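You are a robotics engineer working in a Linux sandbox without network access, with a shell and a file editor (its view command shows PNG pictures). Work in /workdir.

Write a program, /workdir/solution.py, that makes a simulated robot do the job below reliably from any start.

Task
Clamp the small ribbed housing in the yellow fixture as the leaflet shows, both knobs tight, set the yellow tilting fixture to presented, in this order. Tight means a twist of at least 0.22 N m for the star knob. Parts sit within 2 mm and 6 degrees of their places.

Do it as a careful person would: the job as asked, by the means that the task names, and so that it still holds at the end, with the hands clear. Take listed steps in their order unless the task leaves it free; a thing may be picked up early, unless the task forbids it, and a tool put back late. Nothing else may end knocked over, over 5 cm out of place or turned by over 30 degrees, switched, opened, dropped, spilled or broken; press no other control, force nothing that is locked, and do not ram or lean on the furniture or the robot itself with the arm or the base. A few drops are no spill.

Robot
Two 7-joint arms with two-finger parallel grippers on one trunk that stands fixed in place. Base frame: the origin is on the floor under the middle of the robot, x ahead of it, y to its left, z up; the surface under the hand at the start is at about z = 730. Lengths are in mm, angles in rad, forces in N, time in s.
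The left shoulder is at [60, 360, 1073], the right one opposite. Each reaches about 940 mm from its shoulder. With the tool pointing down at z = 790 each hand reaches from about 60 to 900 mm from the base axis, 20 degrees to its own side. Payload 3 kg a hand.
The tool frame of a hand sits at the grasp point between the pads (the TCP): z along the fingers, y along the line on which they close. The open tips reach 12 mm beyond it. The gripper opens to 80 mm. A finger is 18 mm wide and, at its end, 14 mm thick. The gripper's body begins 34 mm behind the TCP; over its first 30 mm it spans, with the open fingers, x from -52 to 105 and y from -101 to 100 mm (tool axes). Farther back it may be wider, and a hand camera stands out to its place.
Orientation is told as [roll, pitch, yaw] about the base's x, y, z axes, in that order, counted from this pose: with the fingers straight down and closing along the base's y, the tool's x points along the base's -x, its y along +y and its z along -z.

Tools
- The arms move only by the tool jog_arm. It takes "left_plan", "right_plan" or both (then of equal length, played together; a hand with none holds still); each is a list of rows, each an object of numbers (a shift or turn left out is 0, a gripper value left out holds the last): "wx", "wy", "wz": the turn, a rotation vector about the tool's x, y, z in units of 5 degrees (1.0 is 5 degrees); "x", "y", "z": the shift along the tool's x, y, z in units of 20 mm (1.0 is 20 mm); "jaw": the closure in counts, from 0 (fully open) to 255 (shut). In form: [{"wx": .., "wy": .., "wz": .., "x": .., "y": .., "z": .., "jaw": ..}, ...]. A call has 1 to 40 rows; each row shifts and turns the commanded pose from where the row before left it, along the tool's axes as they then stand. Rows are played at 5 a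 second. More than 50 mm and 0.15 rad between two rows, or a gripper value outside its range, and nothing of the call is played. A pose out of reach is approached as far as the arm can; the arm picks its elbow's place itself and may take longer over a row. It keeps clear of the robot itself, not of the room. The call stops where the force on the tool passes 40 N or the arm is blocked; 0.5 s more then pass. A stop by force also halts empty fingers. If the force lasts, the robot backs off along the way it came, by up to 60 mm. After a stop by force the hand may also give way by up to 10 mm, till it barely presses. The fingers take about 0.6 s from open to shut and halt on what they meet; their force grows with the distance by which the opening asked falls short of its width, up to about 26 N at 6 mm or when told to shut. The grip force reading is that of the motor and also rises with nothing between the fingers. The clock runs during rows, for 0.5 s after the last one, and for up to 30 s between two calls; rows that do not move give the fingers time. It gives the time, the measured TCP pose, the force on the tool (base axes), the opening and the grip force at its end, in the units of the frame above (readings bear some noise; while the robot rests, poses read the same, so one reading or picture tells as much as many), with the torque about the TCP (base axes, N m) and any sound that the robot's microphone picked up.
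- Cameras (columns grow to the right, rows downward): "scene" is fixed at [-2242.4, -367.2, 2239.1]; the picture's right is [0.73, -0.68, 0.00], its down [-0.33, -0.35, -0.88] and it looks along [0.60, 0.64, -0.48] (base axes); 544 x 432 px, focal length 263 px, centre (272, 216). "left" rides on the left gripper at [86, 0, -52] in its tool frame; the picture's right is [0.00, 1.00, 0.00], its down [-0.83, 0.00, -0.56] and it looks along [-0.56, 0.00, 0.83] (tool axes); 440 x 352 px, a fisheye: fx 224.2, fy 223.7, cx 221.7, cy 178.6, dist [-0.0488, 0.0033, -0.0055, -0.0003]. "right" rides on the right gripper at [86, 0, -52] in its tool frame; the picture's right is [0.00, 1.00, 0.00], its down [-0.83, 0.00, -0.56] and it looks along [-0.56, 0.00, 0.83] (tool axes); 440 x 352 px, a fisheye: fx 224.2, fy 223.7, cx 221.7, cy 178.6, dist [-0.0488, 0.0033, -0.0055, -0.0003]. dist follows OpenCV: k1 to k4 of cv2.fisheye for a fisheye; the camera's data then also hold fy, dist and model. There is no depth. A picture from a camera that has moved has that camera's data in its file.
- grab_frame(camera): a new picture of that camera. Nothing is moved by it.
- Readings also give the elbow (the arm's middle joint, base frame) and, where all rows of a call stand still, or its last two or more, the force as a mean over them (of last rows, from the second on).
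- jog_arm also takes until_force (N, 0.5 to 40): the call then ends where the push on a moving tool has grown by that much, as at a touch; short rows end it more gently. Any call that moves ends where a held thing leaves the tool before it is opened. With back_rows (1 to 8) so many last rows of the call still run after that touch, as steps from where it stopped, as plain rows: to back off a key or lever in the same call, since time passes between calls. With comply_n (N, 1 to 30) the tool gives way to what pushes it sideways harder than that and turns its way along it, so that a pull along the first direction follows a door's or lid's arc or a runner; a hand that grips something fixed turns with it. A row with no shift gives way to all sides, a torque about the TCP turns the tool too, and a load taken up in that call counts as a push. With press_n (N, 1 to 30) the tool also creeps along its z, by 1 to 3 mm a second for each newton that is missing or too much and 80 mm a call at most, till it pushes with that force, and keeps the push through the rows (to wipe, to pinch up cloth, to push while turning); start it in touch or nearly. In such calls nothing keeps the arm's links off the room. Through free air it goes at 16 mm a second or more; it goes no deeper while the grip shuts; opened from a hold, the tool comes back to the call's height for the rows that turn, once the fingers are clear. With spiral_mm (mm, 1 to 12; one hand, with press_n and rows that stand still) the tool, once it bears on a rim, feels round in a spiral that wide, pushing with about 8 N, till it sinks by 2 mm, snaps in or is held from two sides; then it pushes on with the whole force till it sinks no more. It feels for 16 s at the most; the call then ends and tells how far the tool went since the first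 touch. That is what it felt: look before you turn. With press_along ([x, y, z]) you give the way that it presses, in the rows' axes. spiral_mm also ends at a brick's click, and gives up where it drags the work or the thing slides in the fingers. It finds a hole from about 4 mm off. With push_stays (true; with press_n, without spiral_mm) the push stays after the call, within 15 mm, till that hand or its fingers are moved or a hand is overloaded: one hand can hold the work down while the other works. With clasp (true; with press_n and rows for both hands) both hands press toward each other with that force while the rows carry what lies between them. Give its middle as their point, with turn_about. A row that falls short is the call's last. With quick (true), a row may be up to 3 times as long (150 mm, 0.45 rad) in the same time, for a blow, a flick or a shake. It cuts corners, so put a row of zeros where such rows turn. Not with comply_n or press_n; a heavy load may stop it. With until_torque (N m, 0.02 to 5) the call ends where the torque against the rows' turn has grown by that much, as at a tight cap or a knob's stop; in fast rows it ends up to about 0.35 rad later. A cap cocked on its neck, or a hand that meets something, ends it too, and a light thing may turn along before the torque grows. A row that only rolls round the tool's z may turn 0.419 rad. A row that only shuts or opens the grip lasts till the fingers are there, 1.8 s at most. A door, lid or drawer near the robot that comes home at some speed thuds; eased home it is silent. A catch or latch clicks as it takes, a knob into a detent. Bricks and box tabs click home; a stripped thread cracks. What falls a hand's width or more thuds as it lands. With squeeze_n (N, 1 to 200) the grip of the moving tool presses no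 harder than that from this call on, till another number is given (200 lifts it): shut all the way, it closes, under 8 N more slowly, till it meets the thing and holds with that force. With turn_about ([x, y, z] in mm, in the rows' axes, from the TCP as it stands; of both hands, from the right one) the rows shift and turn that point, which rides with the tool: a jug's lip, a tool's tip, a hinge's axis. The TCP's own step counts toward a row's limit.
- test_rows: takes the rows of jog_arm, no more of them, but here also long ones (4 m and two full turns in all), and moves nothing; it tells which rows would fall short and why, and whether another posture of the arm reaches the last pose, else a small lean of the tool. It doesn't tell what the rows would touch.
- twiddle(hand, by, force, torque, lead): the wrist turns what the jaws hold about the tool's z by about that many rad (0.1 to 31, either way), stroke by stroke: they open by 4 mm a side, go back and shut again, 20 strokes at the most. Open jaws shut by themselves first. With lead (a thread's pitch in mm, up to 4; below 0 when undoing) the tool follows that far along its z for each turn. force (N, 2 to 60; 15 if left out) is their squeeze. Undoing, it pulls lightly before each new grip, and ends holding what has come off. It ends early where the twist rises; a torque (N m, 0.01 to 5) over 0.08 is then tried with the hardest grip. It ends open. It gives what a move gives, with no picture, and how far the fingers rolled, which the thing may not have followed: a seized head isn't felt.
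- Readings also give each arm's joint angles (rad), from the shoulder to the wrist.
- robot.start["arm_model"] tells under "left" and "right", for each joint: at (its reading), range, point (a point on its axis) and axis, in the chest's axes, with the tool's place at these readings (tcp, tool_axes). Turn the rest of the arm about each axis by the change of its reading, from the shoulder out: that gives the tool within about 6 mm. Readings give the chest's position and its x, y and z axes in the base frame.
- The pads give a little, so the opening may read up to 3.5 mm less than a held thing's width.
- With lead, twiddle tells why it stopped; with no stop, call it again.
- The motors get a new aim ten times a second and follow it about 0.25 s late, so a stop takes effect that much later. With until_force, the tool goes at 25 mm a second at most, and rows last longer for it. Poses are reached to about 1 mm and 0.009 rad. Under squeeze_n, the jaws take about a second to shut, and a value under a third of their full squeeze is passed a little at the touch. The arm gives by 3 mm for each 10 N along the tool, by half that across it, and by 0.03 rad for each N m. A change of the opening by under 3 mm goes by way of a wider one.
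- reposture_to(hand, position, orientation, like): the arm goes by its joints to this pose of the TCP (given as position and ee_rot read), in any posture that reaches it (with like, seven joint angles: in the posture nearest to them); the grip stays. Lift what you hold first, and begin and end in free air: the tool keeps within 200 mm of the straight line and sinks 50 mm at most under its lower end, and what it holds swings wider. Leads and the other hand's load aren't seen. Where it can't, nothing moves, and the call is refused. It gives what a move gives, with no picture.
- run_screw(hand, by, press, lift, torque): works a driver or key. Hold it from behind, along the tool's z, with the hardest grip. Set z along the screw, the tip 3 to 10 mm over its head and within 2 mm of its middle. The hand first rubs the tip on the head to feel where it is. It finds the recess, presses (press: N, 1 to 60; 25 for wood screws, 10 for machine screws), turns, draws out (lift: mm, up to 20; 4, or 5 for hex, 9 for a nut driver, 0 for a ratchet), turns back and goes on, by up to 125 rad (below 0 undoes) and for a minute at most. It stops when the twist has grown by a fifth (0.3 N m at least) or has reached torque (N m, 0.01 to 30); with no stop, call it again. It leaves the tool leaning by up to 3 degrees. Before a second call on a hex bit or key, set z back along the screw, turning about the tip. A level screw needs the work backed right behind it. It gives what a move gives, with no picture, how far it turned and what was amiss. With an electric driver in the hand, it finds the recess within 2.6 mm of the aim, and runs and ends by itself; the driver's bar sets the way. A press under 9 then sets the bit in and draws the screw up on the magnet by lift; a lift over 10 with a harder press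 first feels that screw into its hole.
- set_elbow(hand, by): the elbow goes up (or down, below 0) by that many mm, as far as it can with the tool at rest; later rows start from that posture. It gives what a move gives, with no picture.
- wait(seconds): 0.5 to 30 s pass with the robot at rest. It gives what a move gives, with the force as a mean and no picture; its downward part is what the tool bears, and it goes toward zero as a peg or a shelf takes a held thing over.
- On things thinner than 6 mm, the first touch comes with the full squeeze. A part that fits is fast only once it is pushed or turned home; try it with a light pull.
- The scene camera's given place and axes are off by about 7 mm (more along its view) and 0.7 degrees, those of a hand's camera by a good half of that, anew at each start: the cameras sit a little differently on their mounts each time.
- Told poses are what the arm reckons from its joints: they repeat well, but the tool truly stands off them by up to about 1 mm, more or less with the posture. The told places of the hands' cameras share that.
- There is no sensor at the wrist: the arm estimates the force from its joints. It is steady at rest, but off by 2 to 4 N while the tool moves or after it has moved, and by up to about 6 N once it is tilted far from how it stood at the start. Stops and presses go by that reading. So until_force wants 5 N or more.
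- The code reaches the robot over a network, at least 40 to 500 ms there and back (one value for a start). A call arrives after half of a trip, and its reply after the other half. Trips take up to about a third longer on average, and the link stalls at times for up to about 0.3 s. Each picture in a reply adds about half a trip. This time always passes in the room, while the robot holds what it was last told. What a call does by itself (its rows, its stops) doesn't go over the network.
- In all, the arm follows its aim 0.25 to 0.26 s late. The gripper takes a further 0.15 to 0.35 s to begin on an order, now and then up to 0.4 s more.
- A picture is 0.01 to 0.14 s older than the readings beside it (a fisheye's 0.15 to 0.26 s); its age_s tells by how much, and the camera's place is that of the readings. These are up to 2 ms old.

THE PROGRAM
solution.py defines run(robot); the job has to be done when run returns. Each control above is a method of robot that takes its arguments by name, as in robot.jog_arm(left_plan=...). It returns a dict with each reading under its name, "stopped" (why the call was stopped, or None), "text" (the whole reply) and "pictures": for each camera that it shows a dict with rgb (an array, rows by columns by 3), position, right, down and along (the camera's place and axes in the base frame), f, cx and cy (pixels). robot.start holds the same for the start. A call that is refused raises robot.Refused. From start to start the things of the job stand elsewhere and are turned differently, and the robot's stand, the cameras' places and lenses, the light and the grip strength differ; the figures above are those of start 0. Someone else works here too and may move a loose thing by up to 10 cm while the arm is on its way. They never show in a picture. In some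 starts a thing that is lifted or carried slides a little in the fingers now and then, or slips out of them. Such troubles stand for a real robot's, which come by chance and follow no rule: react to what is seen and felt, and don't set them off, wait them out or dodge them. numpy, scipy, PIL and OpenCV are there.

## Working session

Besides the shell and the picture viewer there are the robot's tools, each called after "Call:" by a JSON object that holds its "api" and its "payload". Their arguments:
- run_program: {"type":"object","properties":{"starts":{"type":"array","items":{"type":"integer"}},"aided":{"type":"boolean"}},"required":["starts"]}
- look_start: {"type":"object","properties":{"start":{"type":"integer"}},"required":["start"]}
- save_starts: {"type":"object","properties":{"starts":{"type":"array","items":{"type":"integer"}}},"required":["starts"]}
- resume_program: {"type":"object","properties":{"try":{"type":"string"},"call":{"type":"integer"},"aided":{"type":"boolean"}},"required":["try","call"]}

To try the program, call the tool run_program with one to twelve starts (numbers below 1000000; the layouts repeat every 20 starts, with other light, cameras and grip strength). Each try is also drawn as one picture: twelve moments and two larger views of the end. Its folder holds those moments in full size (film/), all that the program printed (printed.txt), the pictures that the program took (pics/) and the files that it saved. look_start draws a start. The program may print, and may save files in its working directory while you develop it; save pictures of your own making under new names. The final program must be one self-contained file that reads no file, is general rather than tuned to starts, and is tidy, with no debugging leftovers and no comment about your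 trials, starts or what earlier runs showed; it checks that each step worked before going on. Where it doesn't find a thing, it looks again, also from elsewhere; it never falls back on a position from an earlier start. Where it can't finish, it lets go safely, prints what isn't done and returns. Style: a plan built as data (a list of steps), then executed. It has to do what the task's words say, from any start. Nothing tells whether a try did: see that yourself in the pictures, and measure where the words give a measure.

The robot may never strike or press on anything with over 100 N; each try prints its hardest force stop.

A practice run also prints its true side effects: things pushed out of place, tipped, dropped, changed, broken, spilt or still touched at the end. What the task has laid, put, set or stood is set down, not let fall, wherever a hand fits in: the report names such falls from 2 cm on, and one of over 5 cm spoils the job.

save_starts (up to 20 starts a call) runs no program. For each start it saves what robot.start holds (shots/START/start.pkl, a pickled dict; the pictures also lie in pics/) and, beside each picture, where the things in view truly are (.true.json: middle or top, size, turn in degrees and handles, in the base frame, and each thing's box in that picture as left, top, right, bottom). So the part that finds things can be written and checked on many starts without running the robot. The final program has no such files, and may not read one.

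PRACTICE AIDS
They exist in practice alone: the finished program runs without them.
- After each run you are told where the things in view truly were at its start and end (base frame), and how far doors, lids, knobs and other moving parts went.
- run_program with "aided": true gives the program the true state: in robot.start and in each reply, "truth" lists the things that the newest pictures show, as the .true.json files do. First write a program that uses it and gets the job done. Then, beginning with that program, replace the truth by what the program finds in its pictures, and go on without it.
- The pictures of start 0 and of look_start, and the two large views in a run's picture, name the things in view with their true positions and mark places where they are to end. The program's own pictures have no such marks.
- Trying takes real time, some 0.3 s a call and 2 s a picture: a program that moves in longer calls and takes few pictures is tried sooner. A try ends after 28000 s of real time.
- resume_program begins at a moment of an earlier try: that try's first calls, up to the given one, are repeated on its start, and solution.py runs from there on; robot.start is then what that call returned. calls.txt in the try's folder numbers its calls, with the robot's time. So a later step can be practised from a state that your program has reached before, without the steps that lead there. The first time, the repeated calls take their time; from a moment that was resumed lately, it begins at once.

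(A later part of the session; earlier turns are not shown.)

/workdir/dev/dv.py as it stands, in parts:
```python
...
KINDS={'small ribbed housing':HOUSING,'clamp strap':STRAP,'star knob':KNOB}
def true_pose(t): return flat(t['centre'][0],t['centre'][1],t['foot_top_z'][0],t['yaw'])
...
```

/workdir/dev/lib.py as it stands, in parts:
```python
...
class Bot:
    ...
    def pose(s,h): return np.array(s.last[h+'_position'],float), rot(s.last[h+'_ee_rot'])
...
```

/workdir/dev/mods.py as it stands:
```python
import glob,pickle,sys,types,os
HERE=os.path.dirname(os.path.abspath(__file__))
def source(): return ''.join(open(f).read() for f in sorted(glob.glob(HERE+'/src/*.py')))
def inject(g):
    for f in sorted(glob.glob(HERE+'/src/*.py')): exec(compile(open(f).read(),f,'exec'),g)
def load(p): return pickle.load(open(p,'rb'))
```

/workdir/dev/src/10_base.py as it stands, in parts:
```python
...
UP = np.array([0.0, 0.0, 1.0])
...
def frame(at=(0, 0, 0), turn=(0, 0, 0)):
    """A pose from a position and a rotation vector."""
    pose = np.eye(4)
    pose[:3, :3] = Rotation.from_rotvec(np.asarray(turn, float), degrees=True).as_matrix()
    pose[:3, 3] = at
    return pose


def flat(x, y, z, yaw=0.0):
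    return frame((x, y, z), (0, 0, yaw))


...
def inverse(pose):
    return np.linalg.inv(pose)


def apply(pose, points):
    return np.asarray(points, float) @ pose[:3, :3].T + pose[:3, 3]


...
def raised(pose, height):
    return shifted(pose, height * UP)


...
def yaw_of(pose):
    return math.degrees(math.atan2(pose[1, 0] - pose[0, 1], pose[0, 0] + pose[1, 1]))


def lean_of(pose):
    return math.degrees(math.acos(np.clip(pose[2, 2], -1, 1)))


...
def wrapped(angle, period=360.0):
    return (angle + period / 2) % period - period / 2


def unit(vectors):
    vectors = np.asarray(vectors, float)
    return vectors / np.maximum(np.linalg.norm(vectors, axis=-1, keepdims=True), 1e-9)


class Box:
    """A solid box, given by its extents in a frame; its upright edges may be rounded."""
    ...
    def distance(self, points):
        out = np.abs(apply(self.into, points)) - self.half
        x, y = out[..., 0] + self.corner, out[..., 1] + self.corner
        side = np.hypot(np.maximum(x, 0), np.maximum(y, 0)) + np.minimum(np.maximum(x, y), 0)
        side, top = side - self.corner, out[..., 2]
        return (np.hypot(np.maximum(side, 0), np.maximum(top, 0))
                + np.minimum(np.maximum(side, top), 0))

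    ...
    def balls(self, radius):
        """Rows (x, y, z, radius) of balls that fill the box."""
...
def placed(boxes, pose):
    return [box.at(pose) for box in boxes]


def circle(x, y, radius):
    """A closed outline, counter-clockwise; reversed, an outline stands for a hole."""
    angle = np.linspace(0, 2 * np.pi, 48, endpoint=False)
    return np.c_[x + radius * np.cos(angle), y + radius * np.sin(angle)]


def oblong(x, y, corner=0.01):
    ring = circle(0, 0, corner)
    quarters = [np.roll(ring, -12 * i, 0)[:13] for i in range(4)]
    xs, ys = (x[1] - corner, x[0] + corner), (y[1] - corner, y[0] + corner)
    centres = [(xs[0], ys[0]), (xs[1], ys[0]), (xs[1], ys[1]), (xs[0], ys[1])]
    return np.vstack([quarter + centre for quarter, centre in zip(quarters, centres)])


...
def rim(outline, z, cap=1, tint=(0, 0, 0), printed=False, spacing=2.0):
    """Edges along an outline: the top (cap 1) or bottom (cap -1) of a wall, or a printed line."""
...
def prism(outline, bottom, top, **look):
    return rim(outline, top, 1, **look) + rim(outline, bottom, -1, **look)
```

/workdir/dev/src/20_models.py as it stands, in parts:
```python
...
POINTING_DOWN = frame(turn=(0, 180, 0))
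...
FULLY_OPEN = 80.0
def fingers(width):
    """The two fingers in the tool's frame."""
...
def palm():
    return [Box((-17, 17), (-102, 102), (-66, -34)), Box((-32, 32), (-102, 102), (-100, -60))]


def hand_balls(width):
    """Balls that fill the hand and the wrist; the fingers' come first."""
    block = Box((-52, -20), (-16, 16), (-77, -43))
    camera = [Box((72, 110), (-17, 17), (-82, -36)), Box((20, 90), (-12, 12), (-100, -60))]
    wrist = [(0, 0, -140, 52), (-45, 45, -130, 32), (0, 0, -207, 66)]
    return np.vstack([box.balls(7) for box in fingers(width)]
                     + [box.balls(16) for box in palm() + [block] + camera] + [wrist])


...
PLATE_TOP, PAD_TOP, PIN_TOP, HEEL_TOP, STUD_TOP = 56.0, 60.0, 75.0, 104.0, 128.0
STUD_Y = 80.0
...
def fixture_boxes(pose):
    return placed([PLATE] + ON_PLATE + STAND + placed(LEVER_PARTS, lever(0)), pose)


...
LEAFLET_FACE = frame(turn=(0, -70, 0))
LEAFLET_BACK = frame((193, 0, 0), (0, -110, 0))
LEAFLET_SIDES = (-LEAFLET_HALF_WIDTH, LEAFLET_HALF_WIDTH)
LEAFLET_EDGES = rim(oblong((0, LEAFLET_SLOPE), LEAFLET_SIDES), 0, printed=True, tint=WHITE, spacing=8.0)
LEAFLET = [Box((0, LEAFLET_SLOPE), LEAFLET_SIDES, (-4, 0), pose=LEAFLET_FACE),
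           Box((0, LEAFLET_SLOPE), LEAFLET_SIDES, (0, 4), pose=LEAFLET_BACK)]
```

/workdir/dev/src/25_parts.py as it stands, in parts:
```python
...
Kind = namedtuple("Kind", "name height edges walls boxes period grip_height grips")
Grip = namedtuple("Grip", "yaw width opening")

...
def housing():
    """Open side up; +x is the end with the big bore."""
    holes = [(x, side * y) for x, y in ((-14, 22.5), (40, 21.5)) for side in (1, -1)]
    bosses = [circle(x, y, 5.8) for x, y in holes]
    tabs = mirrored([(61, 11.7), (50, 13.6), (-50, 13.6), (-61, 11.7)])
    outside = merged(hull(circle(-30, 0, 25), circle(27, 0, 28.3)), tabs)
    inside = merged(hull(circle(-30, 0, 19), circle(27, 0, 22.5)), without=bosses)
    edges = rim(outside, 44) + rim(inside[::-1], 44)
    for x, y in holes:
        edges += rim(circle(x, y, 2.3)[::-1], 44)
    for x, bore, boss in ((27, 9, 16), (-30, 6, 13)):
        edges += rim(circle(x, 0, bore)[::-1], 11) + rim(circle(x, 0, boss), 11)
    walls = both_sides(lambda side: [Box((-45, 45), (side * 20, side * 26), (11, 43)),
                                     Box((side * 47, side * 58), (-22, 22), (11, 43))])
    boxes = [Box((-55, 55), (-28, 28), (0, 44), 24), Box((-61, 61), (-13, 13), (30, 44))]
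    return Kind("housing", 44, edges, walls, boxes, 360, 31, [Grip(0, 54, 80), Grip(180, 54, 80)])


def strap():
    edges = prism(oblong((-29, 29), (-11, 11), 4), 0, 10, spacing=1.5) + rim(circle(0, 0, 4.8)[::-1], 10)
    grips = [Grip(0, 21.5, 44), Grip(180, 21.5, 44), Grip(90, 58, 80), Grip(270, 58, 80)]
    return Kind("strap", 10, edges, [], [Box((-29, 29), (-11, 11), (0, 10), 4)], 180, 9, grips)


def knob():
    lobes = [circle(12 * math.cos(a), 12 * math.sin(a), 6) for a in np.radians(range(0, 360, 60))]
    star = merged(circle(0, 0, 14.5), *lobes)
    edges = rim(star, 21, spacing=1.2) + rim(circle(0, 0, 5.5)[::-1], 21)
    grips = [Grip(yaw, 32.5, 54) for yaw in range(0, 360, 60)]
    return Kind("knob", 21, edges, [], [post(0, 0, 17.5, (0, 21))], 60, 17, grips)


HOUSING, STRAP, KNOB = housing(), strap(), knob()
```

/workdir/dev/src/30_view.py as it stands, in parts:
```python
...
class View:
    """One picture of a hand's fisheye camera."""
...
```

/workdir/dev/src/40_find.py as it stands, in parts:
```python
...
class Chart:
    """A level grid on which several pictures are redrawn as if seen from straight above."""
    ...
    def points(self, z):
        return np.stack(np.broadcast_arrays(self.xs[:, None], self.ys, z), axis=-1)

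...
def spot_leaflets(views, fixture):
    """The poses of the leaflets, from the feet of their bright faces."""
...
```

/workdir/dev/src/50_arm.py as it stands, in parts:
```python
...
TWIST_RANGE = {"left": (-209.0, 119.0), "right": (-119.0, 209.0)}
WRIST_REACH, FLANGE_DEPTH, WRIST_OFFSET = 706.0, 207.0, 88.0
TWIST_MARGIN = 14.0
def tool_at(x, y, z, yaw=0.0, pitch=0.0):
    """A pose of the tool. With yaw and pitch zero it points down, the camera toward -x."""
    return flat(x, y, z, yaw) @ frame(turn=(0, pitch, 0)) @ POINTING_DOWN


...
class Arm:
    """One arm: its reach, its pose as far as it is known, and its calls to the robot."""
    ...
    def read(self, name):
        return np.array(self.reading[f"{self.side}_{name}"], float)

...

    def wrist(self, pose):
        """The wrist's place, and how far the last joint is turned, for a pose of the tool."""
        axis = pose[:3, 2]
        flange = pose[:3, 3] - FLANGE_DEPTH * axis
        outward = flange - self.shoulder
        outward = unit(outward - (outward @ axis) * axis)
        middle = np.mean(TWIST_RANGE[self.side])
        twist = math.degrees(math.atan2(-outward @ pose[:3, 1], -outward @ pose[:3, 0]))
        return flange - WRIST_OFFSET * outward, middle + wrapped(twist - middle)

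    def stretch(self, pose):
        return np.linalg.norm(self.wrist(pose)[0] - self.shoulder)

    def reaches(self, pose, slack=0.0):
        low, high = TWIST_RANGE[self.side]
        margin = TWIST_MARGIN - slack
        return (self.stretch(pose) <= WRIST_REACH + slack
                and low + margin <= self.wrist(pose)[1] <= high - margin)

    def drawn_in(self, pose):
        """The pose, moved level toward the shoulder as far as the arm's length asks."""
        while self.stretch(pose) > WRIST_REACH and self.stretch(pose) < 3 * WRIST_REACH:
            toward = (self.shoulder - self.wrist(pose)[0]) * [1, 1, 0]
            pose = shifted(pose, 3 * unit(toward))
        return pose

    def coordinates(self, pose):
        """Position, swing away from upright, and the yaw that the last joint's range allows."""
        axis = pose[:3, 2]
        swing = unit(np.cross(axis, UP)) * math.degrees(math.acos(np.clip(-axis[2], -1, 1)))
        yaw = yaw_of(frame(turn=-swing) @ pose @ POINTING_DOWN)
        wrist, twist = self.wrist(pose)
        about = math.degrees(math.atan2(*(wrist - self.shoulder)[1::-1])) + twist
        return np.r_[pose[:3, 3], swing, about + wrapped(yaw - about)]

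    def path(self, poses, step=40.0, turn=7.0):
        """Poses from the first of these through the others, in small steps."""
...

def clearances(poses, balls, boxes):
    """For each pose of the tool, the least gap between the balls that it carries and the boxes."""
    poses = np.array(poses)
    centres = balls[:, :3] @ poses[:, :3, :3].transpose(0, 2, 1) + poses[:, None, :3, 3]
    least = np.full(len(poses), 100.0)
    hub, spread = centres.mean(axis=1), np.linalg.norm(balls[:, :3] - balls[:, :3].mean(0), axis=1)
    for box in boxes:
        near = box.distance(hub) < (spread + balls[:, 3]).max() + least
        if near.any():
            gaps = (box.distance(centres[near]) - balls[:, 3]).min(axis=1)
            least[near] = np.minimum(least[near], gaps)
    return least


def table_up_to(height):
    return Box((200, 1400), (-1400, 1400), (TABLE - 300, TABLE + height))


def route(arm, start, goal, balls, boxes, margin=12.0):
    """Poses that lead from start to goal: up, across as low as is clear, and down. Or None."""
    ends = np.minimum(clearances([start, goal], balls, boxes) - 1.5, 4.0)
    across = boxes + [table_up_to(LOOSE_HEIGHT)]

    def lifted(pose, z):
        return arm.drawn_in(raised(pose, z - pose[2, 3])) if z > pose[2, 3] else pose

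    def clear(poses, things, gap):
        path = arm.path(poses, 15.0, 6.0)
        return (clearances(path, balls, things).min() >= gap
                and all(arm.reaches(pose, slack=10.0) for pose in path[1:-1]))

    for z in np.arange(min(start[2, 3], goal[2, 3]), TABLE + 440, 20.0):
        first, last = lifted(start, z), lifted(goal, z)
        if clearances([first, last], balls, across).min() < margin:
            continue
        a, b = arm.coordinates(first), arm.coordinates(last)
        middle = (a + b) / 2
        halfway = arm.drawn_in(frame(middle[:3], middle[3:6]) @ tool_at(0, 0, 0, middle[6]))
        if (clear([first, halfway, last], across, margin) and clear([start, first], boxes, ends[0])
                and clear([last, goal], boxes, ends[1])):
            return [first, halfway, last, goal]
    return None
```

View /workdir/dev/a.png

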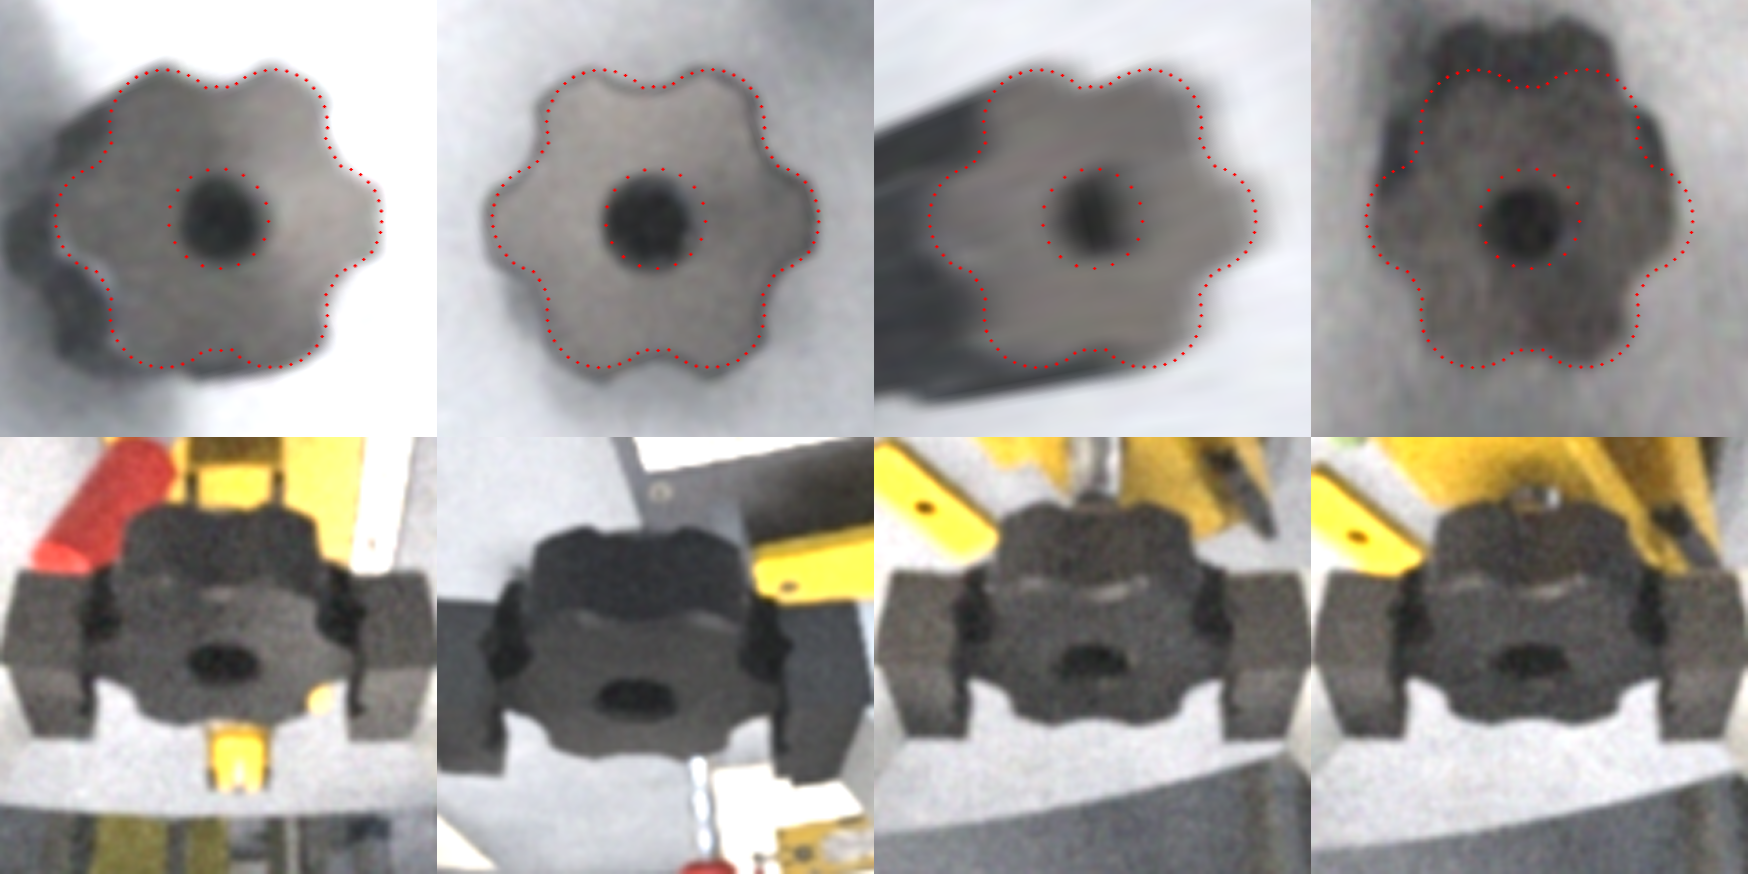

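```bash
cd /workdir/dev; python - <<'E'
s=open('src/25_parts.py').read()
s=s.replace("np.radians(range(0, 360, 60))]","np.radians(range(30, 360, 60))]")
s=s.replace("edges = rim(star, 21, spacing=1.2) + rim(circle(0, 0, 5.5)[::-1], 21)","edges = prism(star, 9.5, 21, spacing=1.2) + rim(circle(0, 0, 4.5)[::-1], 21, spacing=1.0)")
s=s.replace('''Kind("knob", 21, edges, [],''','''Kind("knob", 21, edges, [Box((-10, 10), (-10, 10), (10, 20.5))],''')
s=s.replace('''Grip = namedtuple("Grip", "yaw width opening")''','''Grip = namedtuple("Grip", "yaw width")
Thing = namedtuple("Thing", "kind pose")''')
s=s.replace("Grip(0, 54, 80), Grip(180, 54, 80)","Grip(0, 55), Grip(180, 55)").replace("[Grip(0, 21.5, 44), Grip(180, 21.5, 44), Grip(90, 58, 80), Grip(270, 58, 80)]","[Grip(0, 22), Grip(180, 22), Grip(90, 58), Grip(270, 58)]").replace("Grip(yaw, 32.5, 54)","Grip(yaw, 34)")
s=s.replace("HOUSING, STRAP, KNOB = housing(), strap(), knob()\n",'''HOUSING, STRAP, KNOB = housing(), strap(), knob()
STOCK = ((HOUSING, 1), (STRAP, 2), (KNOB, 2))

# A seat is a part's place in the fixture's frame. `turns` are the yaws that the part may have
# there; `lead` is how far above it the part first meets its pin or stud.
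Seat = namedtuple("Seat", "kind place turns lead")
KNOB_TIGHT, KNOB_STARTED, THREAD_PITCH = HEEL_TOP + STRAP.height, STUD_TOP - 7, 1.25
LEFT, RIGHT = 1, -1
ON_PINS = Seat(HOUSING, (0, 0, PAD_TOP), (-90,), PIN_TOP - PAD_TOP)


def strap_seat(side):
    return Seat(STRAP, (0, side * STUD_Y, HEEL_TOP), (-90, 90), STUD_TOP - HEEL_TOP)


def knob_seat(side):
    return Seat(KNOB, (0, side * STUD_Y, KNOB_STARTED), range(0, 360, 15), STUD_TOP - KNOB_STARTED)


def boxes_of(things):
    return [box for thing in things for box in placed(thing.kind.boxes, thing.pose)]
''')
open('src/25_parts.py','w').write(s)
s=open('src/20_models.py').read()
s=s.replace('''def hand_balls(width):
    """Balls that fill the hand and the wrist; the fingers' come first."""''','''def body_balls():
    """Balls that fill the hand without its fingers, and the wrist."""''')
s=s.replace('''    return np.vstack([box.balls(7) for box in fingers(width)]
                     + [box.balls(16) for box in palm() + [block] + camera] + [wrist])
''','''    return np.vstack([box.balls(16) for box in palm() + [block] + camera] + [wrist])


BODY_BALLS = body_balls()


def hand_balls(width, load=()):
    return np.vstack([BODY_BALLS] + [box.balls(7) for box in fingers(width)]
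                     + [box.balls(11) for box in load])
''')
s=s.replace("LEAFLET_SIDES, (-4, 0), pose=LEAFLET_FACE)","LEAFLET_SIDES, (-3, 3), pose=LEAFLET_FACE)").replace("LEAFLET_SIDES, (0, 4), pose=LEAFLET_BACK)","LEAFLET_SIDES, (-3, 3), pose=LEAFLET_BACK)").replace("frame((193, 0, 0)","frame((188, 0, 0)")
open('src/20_models.py','w').write(s)
E
cat > src/60_grasp.py <<'E'
# ---------------------------------------------------------------- choosing grasps

# `held` is the part's pose in the tool's frame; `opening` is the jaws' width on the way in.
Grasp = namedtuple("Grasp", "cost arm thing held width opening")
Carry = namedtuple("Carry", "cost grasp destination seated")
PAD_MIDDLE = frame((0, 0, 5))
LEAST_GAP, EASY_GAP = 2.5, 9.0


def approach_cost(arm, pose, opening, boxes, rise=60.0):
    """How tight the upright way down to a pose is: zero if roomy, infinite if not possible."""
    if not (arm.reaches(pose) and arm.reaches(raised(pose, rise))):
        return math.inf
    way = [raised(pose, height) for height in np.linspace(0, rise, 5)]
    gap = min(clearances(way, hand_balls(opening), boxes).min(),
              clearances([pose], BODY_BALLS, [table_up_to(3)])[0])
    if gap < LEAST_GAP:
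        return math.inf
    return 0.15 * max(0.0, EASY_GAP - gap) ** 2 + max(0.0, arm.stretch(pose) - WRIST_REACH + 15) / 15


def grasps(arms, thing, boxes):
    """The ways to take a thing from the table, the easiest first."""
    boxes = boxes + boxes_of([thing])
    found = []
    for grip, tilt in itertools.product(thing.kind.grips, range(-50, 51, 10)):
        slant = math.radians(abs(tilt))
        height = max(thing.kind.grip_height, 2 + 7 * math.cos(slant) + 9 * math.sin(slant))
        held = PAD_MIDDLE @ inverse(tool_at(0, 0, height, grip.yaw, tilt))
        for arm in arms:
            cost, opening = min((approach_cost(arm, thing.pose @ inverse(held), opening, boxes), opening)
                                for opening in np.minimum(grip.width + np.array([13, 24]), FULLY_OPEN))
            if cost < math.inf:
                found.append(Grasp(cost + abs(tilt) / 10, arm, thing, held, grip.width, opening))
    return sorted(found, key=lambda grasp: grasp.cost)


def release_width(width):
    return min(width + 16, FULLY_OPEN)


def carries(options, destinations, boxes, seated=True, count=4):
    """The easiest few ways to bring a thing to one of the destinations with one of the grasps."""
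    found = []
    for grasp in options:
        if len(found) >= count and grasp.cost >= found[count - 1].cost:
            break
        poses = [destination @ inverse(grasp.held) for destination in destinations]
        costs = [approach_cost(grasp.arm, pose, release_width(grasp.width), boxes)
                 + abs(grasp.arm.wrist(pose)[1]) / 400 for pose in poses]
        best = int(np.argmin(costs))
        if costs[best] < math.inf:
            found.append(Carry(grasp.cost + costs[best], grasp, destinations[best], seated))
            found.sort(key=lambda carry: carry.cost)
    return found[:count]


def free_spots(arms, fixture, boxes):
    """Roomy places on the table before and beside the fixture, the nearest to both arms first."""
    spots = apply(fixture, Chart((-280, 41), (-320, 321), 40.0).points(0).reshape(-1, 3))
    room = np.min([box.distance(spots + 10 * UP) for box in boxes], axis=0)
    spots = spots[(room > 85) & (spots[:, 0] > 370)]
    return sorted(spots, key=lambda spot: max(np.linalg.norm(spot - arm.shoulder) for arm in arms))


def ways_to_seat(arms, thing, seat, fixture, boxes, detour=6.0):
    """Ways to bring a thing to its seat: straight, or first to a place on the table from which
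    it can be taken anew."""
    seats = [fixture @ flat(*seat.place, turn) for turn in seat.turns]
    options = grasps(arms, thing, boxes)
    found = carries(options, seats, boxes)
    if not options or (found and found[0].cost < options[0].cost + detour):
        return found
    for spot in free_spots(arms, fixture, boxes)[:5]:
        for yaw in range(0, 360, 30):
            between = Thing(thing.kind, flat(*spot, yaw))
            first = carries(options[:6], [between.pose], boxes, seated=False, count=1)
            onward = first and carries(grasps(arms, between, boxes), seats, boxes, count=1)
            if onward:
                found.append(first[0]._replace(cost=first[0].cost + onward[0].cost + detour))
                if found[-1].cost < options[0].cost + detour + 2.5:
                    return sorted(found, key=lambda carry: carry.cost)
    return sorted(found, key=lambda carry: carry.cost)


E
cat > layouts.py <<'E'
from dv import *
def fake_robot(): return types.SimpleNamespace(start=load('../shots/0/start.pkl'))
def layout(s):
    tr={}
    for c in ('left','right','scene'):
        for x in json.load(open(f'../shots/{s}/pics/000_{c}.true.json'))['things']: tr[(x['name'],tuple(x['centre']))]=x
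    F=flat(*[x for x in tr.values() if 'pivot' in x][0]['pivot'][:2],730)
    st=load(f'../shots/{s}/start.pkl'); arm=types.SimpleNamespace(mount=np.eye(4))
    views=[View(st['pictures'][h],arm,80) for h in ('left','right')]
    L=spot_leaflets(views,F)
    return F,L,[Thing(KINDS[x['name']],true_pose(x)) for x in tr.values() if x['name'] in KINDS]
if __name__=='__main__':
    out=[]
    for s in range(20):
        F,L,T=layout(s); out.append((F,L,[(t.kind.name,t.pose) for t in T])); print(s,[(np.round(l[:2,3]-F[:2,3]).tolist(),round(yaw_of(l))) for l in L],end=' | ')
    pickle.dump(out,open('layouts.pkl','wb'))
E
python layouts.py
cat > t8.py <<'E'
from layouts import *
import sys
arms=[Arm(fake_robot(),s) for s in ('left','right')]
K={k.name:k for k,n in STOCK}
def desc(c):
    g=c.grasp; T=g.thing.pose@inverse(g.held)
    return f"{g.arm.side[0]}{180-lean_of(T):.0f}{'' if c.seated else 'S'}:{c.cost:.1f}"
if __name__=='__main__':
  for s,(F,L,T) in enumerate(load('layouts.pkl')):
    loose=[Thing(K[n],p) for n,p in T]; fitted=[]; out=[]; t0=time.time()
    for seat in (ON_PINS,strap_seat(1),strap_seat(-1),knob_seat(1),knob_seat(-1)):
        ways=[]
        for t in loose:
            if t.kind is seat.kind:
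                B=fixture_boxes(F)+[b for l in L for b in placed(LEAFLET,l)]+boxes_of(fitted+[u for u in loose if u is not t])
                ways+=ways_to_seat(arms,t,seat,F,B)[:1]
        if not ways: out.append('NONE'); fitted.append(Thing(seat.kind,F@flat(*seat.place,-90))); continue
        w=min(ways,key=lambda c:c.cost); out.append(desc(w)); loose=[u for u in loose if u is not w.grasp.thing]; fitted.append(Thing(seat.kind,F@flat(*seat.place,-90)))
    print(s,out,round(time.time()-t0,1))
E
python t8.py
```

```text
0 [([196.0, 27.0], 2), ([196.0, -599.0], 0)] | 1 [([205.0, 103.0], 5)] | 2 [([207.0, 17.0], 0)] | 3 [([200.0, -587.0], 1), ([128.0, 16.0], 13)] | 4 [([127.0, 50.0], -6)] | 5 [([197.0, -24.0], -3), ([189.0, -603.0], 0)] | 6 [([191.0, 35.0], 2), ([194.0, -602.0], 0)] | 7 [([197.0, 68.0], 0), ([199.0, -603.0], 0)] | 8 [([211.0, 39.0], 0), ([195.0, -603.0], 0)] | 9 [([194.0, 124.0], -2), ([193.0, -603.0], 0)] | 10 [([203.0, 30.0], -1), ([194.0, -594.0], -1)] | 11 [([129.0, -29.0], 7)] | 12 [([213.0, 46.0], -1), ([206.0, -602.0], 0)] | 13 [([131.0, 87.0], 9)] | 14 [([204.0, 33.0], 0), ([191.0, -600.0], 0)] | 15 [([210.0, 36.0], 0), ([199.0, -604.0], 1)] | 16 [([193.0, 85.0], -4), ([200.0, -604.0], 2)] | 17 [([193.0, 1.0], 4), ([191.0, -599.0], 0)] | 18 [([193.0, 62.0], 0), ([195.0, -600.0], 1)] | 19 [([197.0, 32.0], -3)] | 0 ['NONE', 'l0:0.2', 'l0:0.1', 'r10:1.0', 'NONE'] 1.9
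1 ['r10:1.1', 'r0:0.1', 'l10S:7.2', 'r0:0.0', 'r0:0.1'] 2.8
2 ['l0S:7.5', 'r0:0.1', 'NONE', 'l0:0.0', 'r0:0.1'] 2.5
3 ['l10S:9.0', 'r0:0.1', 'l0:0.1', 'r0:0.0', 'l0:0.0'] 3.0
4 ['l10:1.1', 'l0:0.2', 'l0:0.1', 'l0:0.0', 'r0:0.1'] 2.6
5 ['l10:1.1', 'l0:0.2', 'NONE', 'l0:0.0', 'r0:0.1'] 1.8
6 ['r0:4.2', 'l0:0.2', 'NONE', 'r0:0.0', 'r10:1.1'] 2.4
7 ['l10:1.2', 'l0:0.2', 'NONE', 'r0:0.0', 'r0:0.1'] 2.1
8 ['l10:1.1', 'r10:1.1', 'l20:4.7', 'l0:0.0', 'r0:0.1'] 1.8
9 ['l10:1.2', 'l0:0.2', 'l0S:9.6', 'r0:0.0', 'r10:1.1'] 2.9
10 ['l10:1.2', 'l20:2.8', 'NONE', 'l0:0.0', 'l10:1.0'] 2.2
11 ['l10:1.2', 'l0:0.2', 'r0:0.1', 'l0:0.0', 'l0:0.0'] 3.1
12 ['l10:1.2', 'l0:0.2', 'NONE', 'r20:2.2', 'r0:0.1'] 1.1
13 ['l10:1.1', 'r0:0.1', 'l0:0.1', 'r0:0.0', 'r0:0.1'] 2.7
14 ['NONE', 'l0:0.2', 'NONE', 'l0:0.0', 'l0:0.0'] 2.6
15 ['l10:1.1', 'r0:0.1', 'l0:0.1', 'r10:1.3', 'l20:2.2'] 1.0
16 ['r10:1.2', 'l0:0.2', 'NONE', 'r0:0.0', 'NONE'] 0.8
17 ['r10:1.1', 'l0:0.2', 'NONE', 'r10:1.0', 'NONE'] 1.8
18 ['r10:1.1', 'l0:0.2', 'l0:0.2', 'r0:0.0', 'NONE'] 1.7
19 ['NONE', 'r0:0.1', 'l0:0.1', 'l0:0.0', 'l0:0.0'] 3.6
```

```bash
cd /workdir/dev; python - <<'E'
s=open('src/25_parts.py').read()
s=s.replace('''Grip = namedtuple("Grip", "yaw width")''','''# A grip that is not `square` serves only to bring a part out of a tight place.
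Grip = namedtuple("Grip", "x yaw width square")''')
s=s.replace('''    return Kind("housing", 44, edges, walls, boxes, 360, 31, [Grip(0, 55), Grip(180, 55)])''',
'''    grips = [Grip(0, 0, 55, True), Grip(0, 180, 55, True)]
    grips += [Grip(x, yaw, 12, False) for x in (55, -55) for yaw in (90, 270)]
    return Kind("housing", 44, edges, walls, boxes, 360, 33, grips)''')
s=s.replace('''    edges = prism(oblong((-29, 29), (-11, 11), 4), 0, 10, spacing=1.5) + rim(circle(0, 0, 4.8)[::-1], 10)
    grips = [Grip(0, 22), Grip(180, 22), Grip(90, 58), Grip(270, 58)]
''','''    edges = prism(oblong((-29, 29), (-11, 11), 4), 0, 10, spacing=1.5) + rim(circle(0, 0, 4.8)[::-1], 10)
    grips = []
    for yaw in range(0, 360, 15):
        along, across, _ = apply(flat(0, 0, 0, -yaw), edges.points).T
        grips.append(Grip(0, yaw, 2 * across[np.abs(along) < 10].max(), yaw % 180 == 0))
''')
s=s.replace("[Grip(yaw, 34) for yaw in range(0, 360, 60)]","[Grip(0, yaw, 34, yaw % 60 == 0) for yaw in range(0, 360, 15)]")
open('src/25_parts.py','w').write(s)
s=open('src/20_models.py').read()
s=s.replace("wrist = [(0, 0, -140, 52), (-45, 45, -130, 32), (0, 0, -207, 66)]","wrist = [(0, 0, -135, 47), (-42, 42, -130, 29), (0, 0, -175, 49), (0, 0, -215, 52)]")
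open('src/20_models.py','w').write(s)
s=open('src/50_arm.py').read()
a=s.index("    def wrist(self"); b=s.index("    def drawn_in")
s=s[:a]+'''    def wrist(self, pose):
        """The wrist's place, and how far the last joint is turned, for poses of the tool."""
        x, y, z, tip = np.moveaxis(np.asarray(pose)[..., :3, :], -1, 0)
        flange = tip - FLANGE_DEPTH * z
        a, b = (np.sum((self.shoulder - flange) * axis, axis=-1) for axis in (x, y))
        inward = unit(a[..., None] * x + b[..., None] * y)
        middle = np.mean(TWIST_RANGE[self.side])
        return flange + WRIST_OFFSET * inward, middle + wrapped(np.degrees(np.arctan2(b, a)) - middle)

    def stretch(self, pose):
        return np.linalg.norm(self.wrist(pose)[0] - self.shoulder, axis=-1)

    def reaches(self, pose, slack=0.0):
        low, high = TWIST_RANGE[self.side]
        twist, margin = self.wrist(pose)[1], TWIST_MARGIN - slack
        return ((self.stretch(pose) <= WRIST_REACH + slack / 2)
                & (twist >= low + margin) & (twist <= high - margin))

    def clearances(self, poses, balls, boxes):
        """For each pose of the tool, the least gap between the boxes and the wrist or the balls
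        that the tool carries."""
        poses = np.asarray(poses)
        centres = balls[:, :3] @ poses[:, :3, :3].transpose(0, 2, 1) + poses[:, None, :3, 3]
        centres = np.concatenate([centres, self.wrist(poses)[0][:, None]], axis=1)
        radii = np.r_[balls[:, 3], WRIST_RADIUS]
        least = np.full(len(poses), 40.0)
        for box in boxes:
            near = np.linalg.norm(centres - box.middle[:3, 3], axis=-1) < (
                np.linalg.norm(box.half) + radii + least[:, None])
            gaps = np.full(near.shape, np.inf)
            gaps[near] = box.distance(centres[near])
            least = np.minimum(least, (gaps - radii).min(axis=1))
        return least

'''+s[b:]
s=s.replace("WRIST_REACH, FLANGE_DEPTH, WRIST_OFFSET = 706.0, 207.0, 88.0","WRIST_REACH, FLANGE_DEPTH, WRIST_OFFSET, WRIST_RADIUS = 711.0, 207.0, 88.0, 65.0")
s=s.replace("while self.stretch(pose) > WRIST_REACH and self.stretch(pose) < 3 * WRIST_REACH:","for _ in range(200):\n            if self.stretch(pose) <= WRIST_REACH - 2:\n                break")
a=s.index("def clearances(poses"); b=s.index("def table_up_to")
s=s[:a]+s[b:]
s=s.replace("np.minimum(clearances(","np.minimum(arm.clearances(").replace("(clearances(path","(arm.clearances(path").replace("if clearances(","if arm.clearances(")
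s=s.replace("all(arm.reaches(pose, slack=10.0) for pose in path[1:-1]))","arm.reaches(path, slack=10.0)[1:-1].all())")
open('src/50_arm.py','w').write(s)
E
cat > src/60_grasp.py <<'E'
# ---------------------------------------------------------------- choosing grasps

# `held` is the part's pose in the tool's frame; `opening` is the jaws' width on the way in.
Grasp = namedtuple("Grasp", "cost arm thing grip held opening")
# A carry ends on the part's seat or, if not `seated`, on the table.
Carry = namedtuple("Carry", "cost grasp destination seated")
PAD_MIDDLE = frame((0, 0, 5))
TILTS = (0, 5, -5, 10, -10, 15, -15, 20, -20, 25, -25, 30, -30, 37, -37, 45, -45)
LEAST_GAP, EASY_GAP = 2.5, 9.0
DETOUR_COST = 6.0


def approach_costs(arm, poses, opening, boxes, own=()):
    """How tight the upright way down to each pose is: zero if roomy, infinite if not possible.

    Only the fingers may come near the table and the boxes in `own`.
    """
    poses = np.asarray(poses)
    gap = np.where(arm.reaches(poses) & arm.reaches(raised(poses, 60)), EASY_GAP, -1.0)
    checks = [(0, BODY_BALLS, [table_up_to(3), *own])]
    checks += [(height, hand_balls(opening), boxes) for height in (0, 20, 40, 65)]
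    for height, balls, things in checks:
        possible = gap >= LEAST_GAP
        gap[possible] = np.minimum(gap[possible],
                                   arm.clearances(raised(poses[possible], height), balls, things))
    strain = np.maximum(arm.stretch(poses) - WRIST_REACH + 20, 0) / 15
    return np.where(gap >= LEAST_GAP, 0.15 * (EASY_GAP - gap) ** 2 + strain, np.inf)


def hold(kind, grip, tilt):
    """A part's pose in the tool's frame; the tool is tilted about the line on which it closes."""
    slant = math.radians(abs(tilt))
    height = max(kind.grip_height, 2 + 7 * math.cos(slant) + 9 * math.sin(slant))
    return PAD_MIDDLE @ inverse(tool_at(grip.x, 0, height, grip.yaw, tilt))


def grasps(arms, thing, boxes, square=True):
    """The ways to take a thing from the table, the easiest first."""
    found = []
    for grip in (grip for grip in thing.kind.grips if grip.square == square):
        holds = [hold(thing.kind, grip, tilt) for tilt in TILTS]
        openings = np.minimum(grip.width + np.array([24, 13]), FULLY_OPEN)
        for arm in arms:
            costs = np.array([approach_costs(arm, thing.pose @ inverse(holds), opening, boxes,
                                             boxes_of([thing])) for opening in openings])
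            costs += np.abs(TILTS) / 10 + np.array([[0], [0.7]])
            found += [Grasp(cost.min(), arm, thing, grip, held, openings[cost.argmin()])
                      for cost, held in zip(costs.T, holds) if cost.min() < np.inf]
    return sorted(found, key=lambda grasp: grasp.cost)


def release_width(width):
    return min(width + 16, FULLY_OPEN)


def carries(options, destinations, boxes, seated, count):
    """The easiest few ways to bring a thing to one of the destinations with one of the grasps."""
    found = []
    for grasp in options:
        if len(found) >= count and grasp.cost >= found[count - 1].cost:
            break
        poses = np.asarray(destinations) @ inverse(grasp.held)
        costs = (approach_costs(grasp.arm, poses, release_width(grasp.grip.width), boxes)
                 + np.abs(grasp.arm.wrist(poses)[1]) / 400)
        if costs.min() < np.inf:
            found.append(Carry(grasp.cost + costs.min(), grasp, destinations[costs.argmin()], seated))
            found.sort(key=lambda carry: carry.cost)
    return found[:count]


def free_spots(arms, fixture, boxes):
    """Roomy places on the table before and beside the fixture, the nearest to both arms first."""
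    spots = apply(fixture, Chart((-280, 41), (-320, 321), 40.0).points(0).reshape(-1, 3))
    room = np.min([box.distance(spots + 10 * UP) for box in boxes], axis=0)
    spots = spots[(room > 85) & (spots[:, 0] > 370)]
    return sorted(spots, key=lambda spot: max(np.linalg.norm(spot - arm.shoulder) for arm in arms))


def ways_to_seat(arms, thing, seat, fixture, boxes):
    """Ways to bring a thing to its seat, the easiest first: straight, or to a place on the table
    from which it can be taken anew."""
    seats = [fixture @ flat(*seat.place, turn) for turn in seat.turns]
    options = grasps(arms, thing, boxes)
    found = carries(options, seats, boxes, True, 3)
    if not found or found[0].cost > DETOUR_COST:
        options += [grasp._replace(cost=grasp.cost + 1) for grasp in grasps(arms, thing, boxes, False)]
        options.sort(key=lambda grasp: grasp.cost)
        for spot in free_spots(arms, fixture, boxes)[:4] if options else ():
            stops = [flat(*spot, yaw) for yaw in range(0, thing.kind.period, thing.kind.period // 6)]
            stops = [stop for stop in stops
                     if any(carry.cost < DETOUR_COST for carry in carries(
                         grasps(arms, Thing(thing.kind, stop), boxes), seats, boxes, True, 1))]
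            stops = [stop @ flat(0, 0, 0, yaw) for stop in stops
                     for yaw in range(0, 360, thing.kind.period)]
            detours = carries(options, stops, boxes, False, 3) if stops else []
            found += [carry._replace(cost=carry.cost + DETOUR_COST) for carry in detours]
            if detours:
                break
    return sorted(found, key=lambda carry: carry.cost)


E
sed -i "s/return f\"{g.arm.side\[0\]}{180-lean_of(T):.0f}{'' if c.seated else 'S'}/return f\"{g.arm.side[0]}{180-lean_of(T):.0f}{'' if c.seated else 'S'}{'' if g.grip.square else 'x'}/" t8.py; python t8.py
```

```text
0 ['l5Sx:7.6', 'l0:0.2', 'l0:0.1', 'r5:0.5', 'l0Sx:7.1'] 7.1
1 ['r5:0.6', 'r0:0.1', 'l5Sx:7.5', 'r0:0.0', 'r0:0.1'] 3.3
2 ['l0S:6.0', 'r0:0.1', 'r5Sx:9.8', 'l0:0.0', 'r0:0.1'] 4.1
3 ['l0Sx:7.1', 'r0:0.1', 'l0:0.1', 'r0:0.0', 'l0:0.0'] 2.0
4 ['l5:0.6', 'l0:0.2', 'l0:0.1', 'l0:0.0', 'r0:0.1'] 1.1
5 ['l5:0.6', 'l0:0.2', 'NONE', 'l0:0.0', 'r0:0.1'] 2.0
6 ['r5:1.6', 'l0:0.2', 'l15Sx:8.5', 'r0:0.0', 'r0:0.3'] 3.5
7 ['l5:0.7', 'l0:0.2', 'NONE', 'r0:0.0', 'r5:0.6'] 2.0
8 ['l5:0.6', 'r10:1.1', 'l20:4.7', 'l0:0.0', 'r0:0.1'] 1.0
9 ['l5:0.7', 'l0:0.2', 'l5Sx:9.6', 'r0:0.0', 'r10:1.1'] 3.0
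10 ['l5:0.7', 'l20:2.8', 'l5Sx:7.5', 'l0:0.0', 'r5:1.4'] 3.2
11 ['l5:0.7', 'l0:0.2', 'r0:0.1', 'l0:0.0', 'l0:0.0'] 1.4
12 ['l5:0.7', 'l0:0.2', 'NONE', 'r20:2.2', 'r0:0.1'] 2.1
13 ['l5:0.7', 'r0:0.1', 'l0:0.1', 'r0:0.0', 'r10:1.1'] 1.1
14 ['l0Sx:7.0', 'l0:0.2', 'l20Sx:13.4', 'l0:0.0', 'l0:0.0'] 4.3
15 ['l5:0.6', 'r0:0.1', 'l0:0.1', 'l15:2.9', 'r30Sx:16.5'] 6.3
16 ['r5:0.7', 'l0:0.2', 'NONE', 'r0:0.0', 'NONE'] 2.6
17 ['r5:0.6', 'l0:0.2', 'l0Sx:7.0', 'r10:1.0', 'l20:2.6'] 3.5
18 ['r5:0.6', 'l0:0.2', 'l0:0.2', 'r0:0.0', 'l5:5.4'] 1.1
19 ['l15Sx:8.5', 'r0:0.1', 'l0:0.1', 'l0:0.0', 'l0:0.0'] 2.4
```

```bash
cd /workdir/dev; sed -i 's/Box((72, 110), (-17, 17), (-82, -36))/Box((72, 107), (-16, 16), (-82, -37))/' src/20_models.py; cat > t9.py <<'E'
from t8 import *
rng=np.random.default_rng(0); LY=load('layouts.pkl')
for s,xy in ((5,(821,54)),(7,(785,134)),(12,(853,31)),(16,(845,10)),(16,(837,-74)),(15,(830,-131)),(14,(831,115))):
    F,L,T=LY[s]; loose=[Thing(K[n],p) for n,p in T]; t=min(loose,key=lambda t:np.linalg.norm(t.pose[:2,3]-xy))
    print(s,t.kind.name,t.pose[:2,3]-F[:2,3],round(yaw_of(t.pose)))
    N=30000; yaw=rng.uniform(-180,180,N); tilt=rng.uniform(-60,60,N); sh=rng.uniform(-1,1,N)*(14 if t.kind is STRAP else 5)
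    P=np.array([t.pose@inverse(frame((a,0,0))@hold(t.kind,Grip(0,y,0,0),ti)) for y,ti,a in zip(yaw,tilt,sh)])
    for fitted in ([],[Thing(HOUSING,F@flat(0,0,60,-90))]):
        B=fixture_boxes(F)+[b for l in L for b in placed(LEAFLET,l)]+boxes_of(fitted+[u for u in loose if u is not t and u.kind is not HOUSING])
        out=[]
        for a in arms:
            ok=np.flatnonzero(a.reaches(P))
            if not len(ok): continue
            g=np.minimum(a.clearances(P[ok],hand_balls(70 if t.kind is STRAP else 48),B),a.clearances(P[ok],BODY_BALLS,[table_up_to(3)])); i=ok[g.argmax()]
            out.append(f'{a.side[0]} gap {g.max():.1f} n>2.5:{(g>2.5).sum()} toolyaw {yaw_of(P[i]@POINTING_DOWN):.0f} tilt {tilt[i]:.0f} sh {sh[i]:.0f} str {a.stretch(P[i]):.0f}')
        print('    ',len(fitted),' | '.join(out))
E
python t9.py
```

```text
5 strap [143.  72.] 36
     0 l gap 9.5 n>2.5:119 toolyaw -150 tilt 15 sh 8 str 711 | r gap 5.1 n>2.5:7 toolyaw -168 tilt 31 sh 3 str 710
     1 l gap 9.5 n>2.5:117 toolyaw -150 tilt 15 sh 8 str 711 | r gap -6.5 n>2.5:0 toolyaw -162 tilt 25 sh 13 str 710
7 strap [157.  52.] 90
     0 l gap 8.0 n>2.5:112 toolyaw 15 tilt 12 sh -14 str 708 | r gap -23.1 n>2.5:0 toolyaw -173 tilt 46 sh 11 str 708
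     1 l gap 8.0 n>2.5:112 toolyaw 15 tilt 12 sh -14 str 708 | r gap -30.9 n>2.5:0 toolyaw -161 tilt 34 sh 12 str 711
12 strap [125. -51.] 58
     0 l gap -6.9 n>2.5:0 toolyaw 161 tilt 28 sh -4 str 709 | r gap -24.9 n>2.5:0 toolyaw 30 tilt -38 sh -14 str 710
     1 l gap -11.6 n>2.5:0 toolyaw 170 tilt 31 sh -9 str 709 | r gap -24.9 n>2.5:0 toolyaw 30 tilt -38 sh -14 str 710
16 strap [117.  78.] -105
     0 l gap -10.4 n>2.5:0 toolyaw 173 tilt 33 sh -13 str 710 | r gap -12.1 n>2.5:0 toolyaw -170 tilt 38 sh -11 str 711
     1 l gap -14.0 n>2.5:0 toolyaw -10 tilt -24 sh -7 str 711 | r gap -14.6 n>2.5:0 toolyaw 22 tilt -30 sh -2 str 711
16 knob [109.  -6.] -80
     0 r gap -5.1 n>2.5:0 toolyaw -157 tilt 14 sh -5 str 711
     1 r gap -5.1 n>2.5:0 toolyaw -157 tilt 14 sh -5 str 711
15 knob [ 152. -113.] -82
     0 r gap 5.9 n>2.5:38 toolyaw 126 tilt 30 sh -3 str 703
     1 r gap 5.9 n>2.5:38 toolyaw 126 tilt 30 sh -3 str 703
14 strap [153.  33.] -167
     0 l gap 7.1 n>2.5:77 toolyaw -150 tilt 23 sh -10 str 692
     1 l gap 7.1 n>2.5:77 toolyaw -150 tilt 23 sh -10 str 692
```

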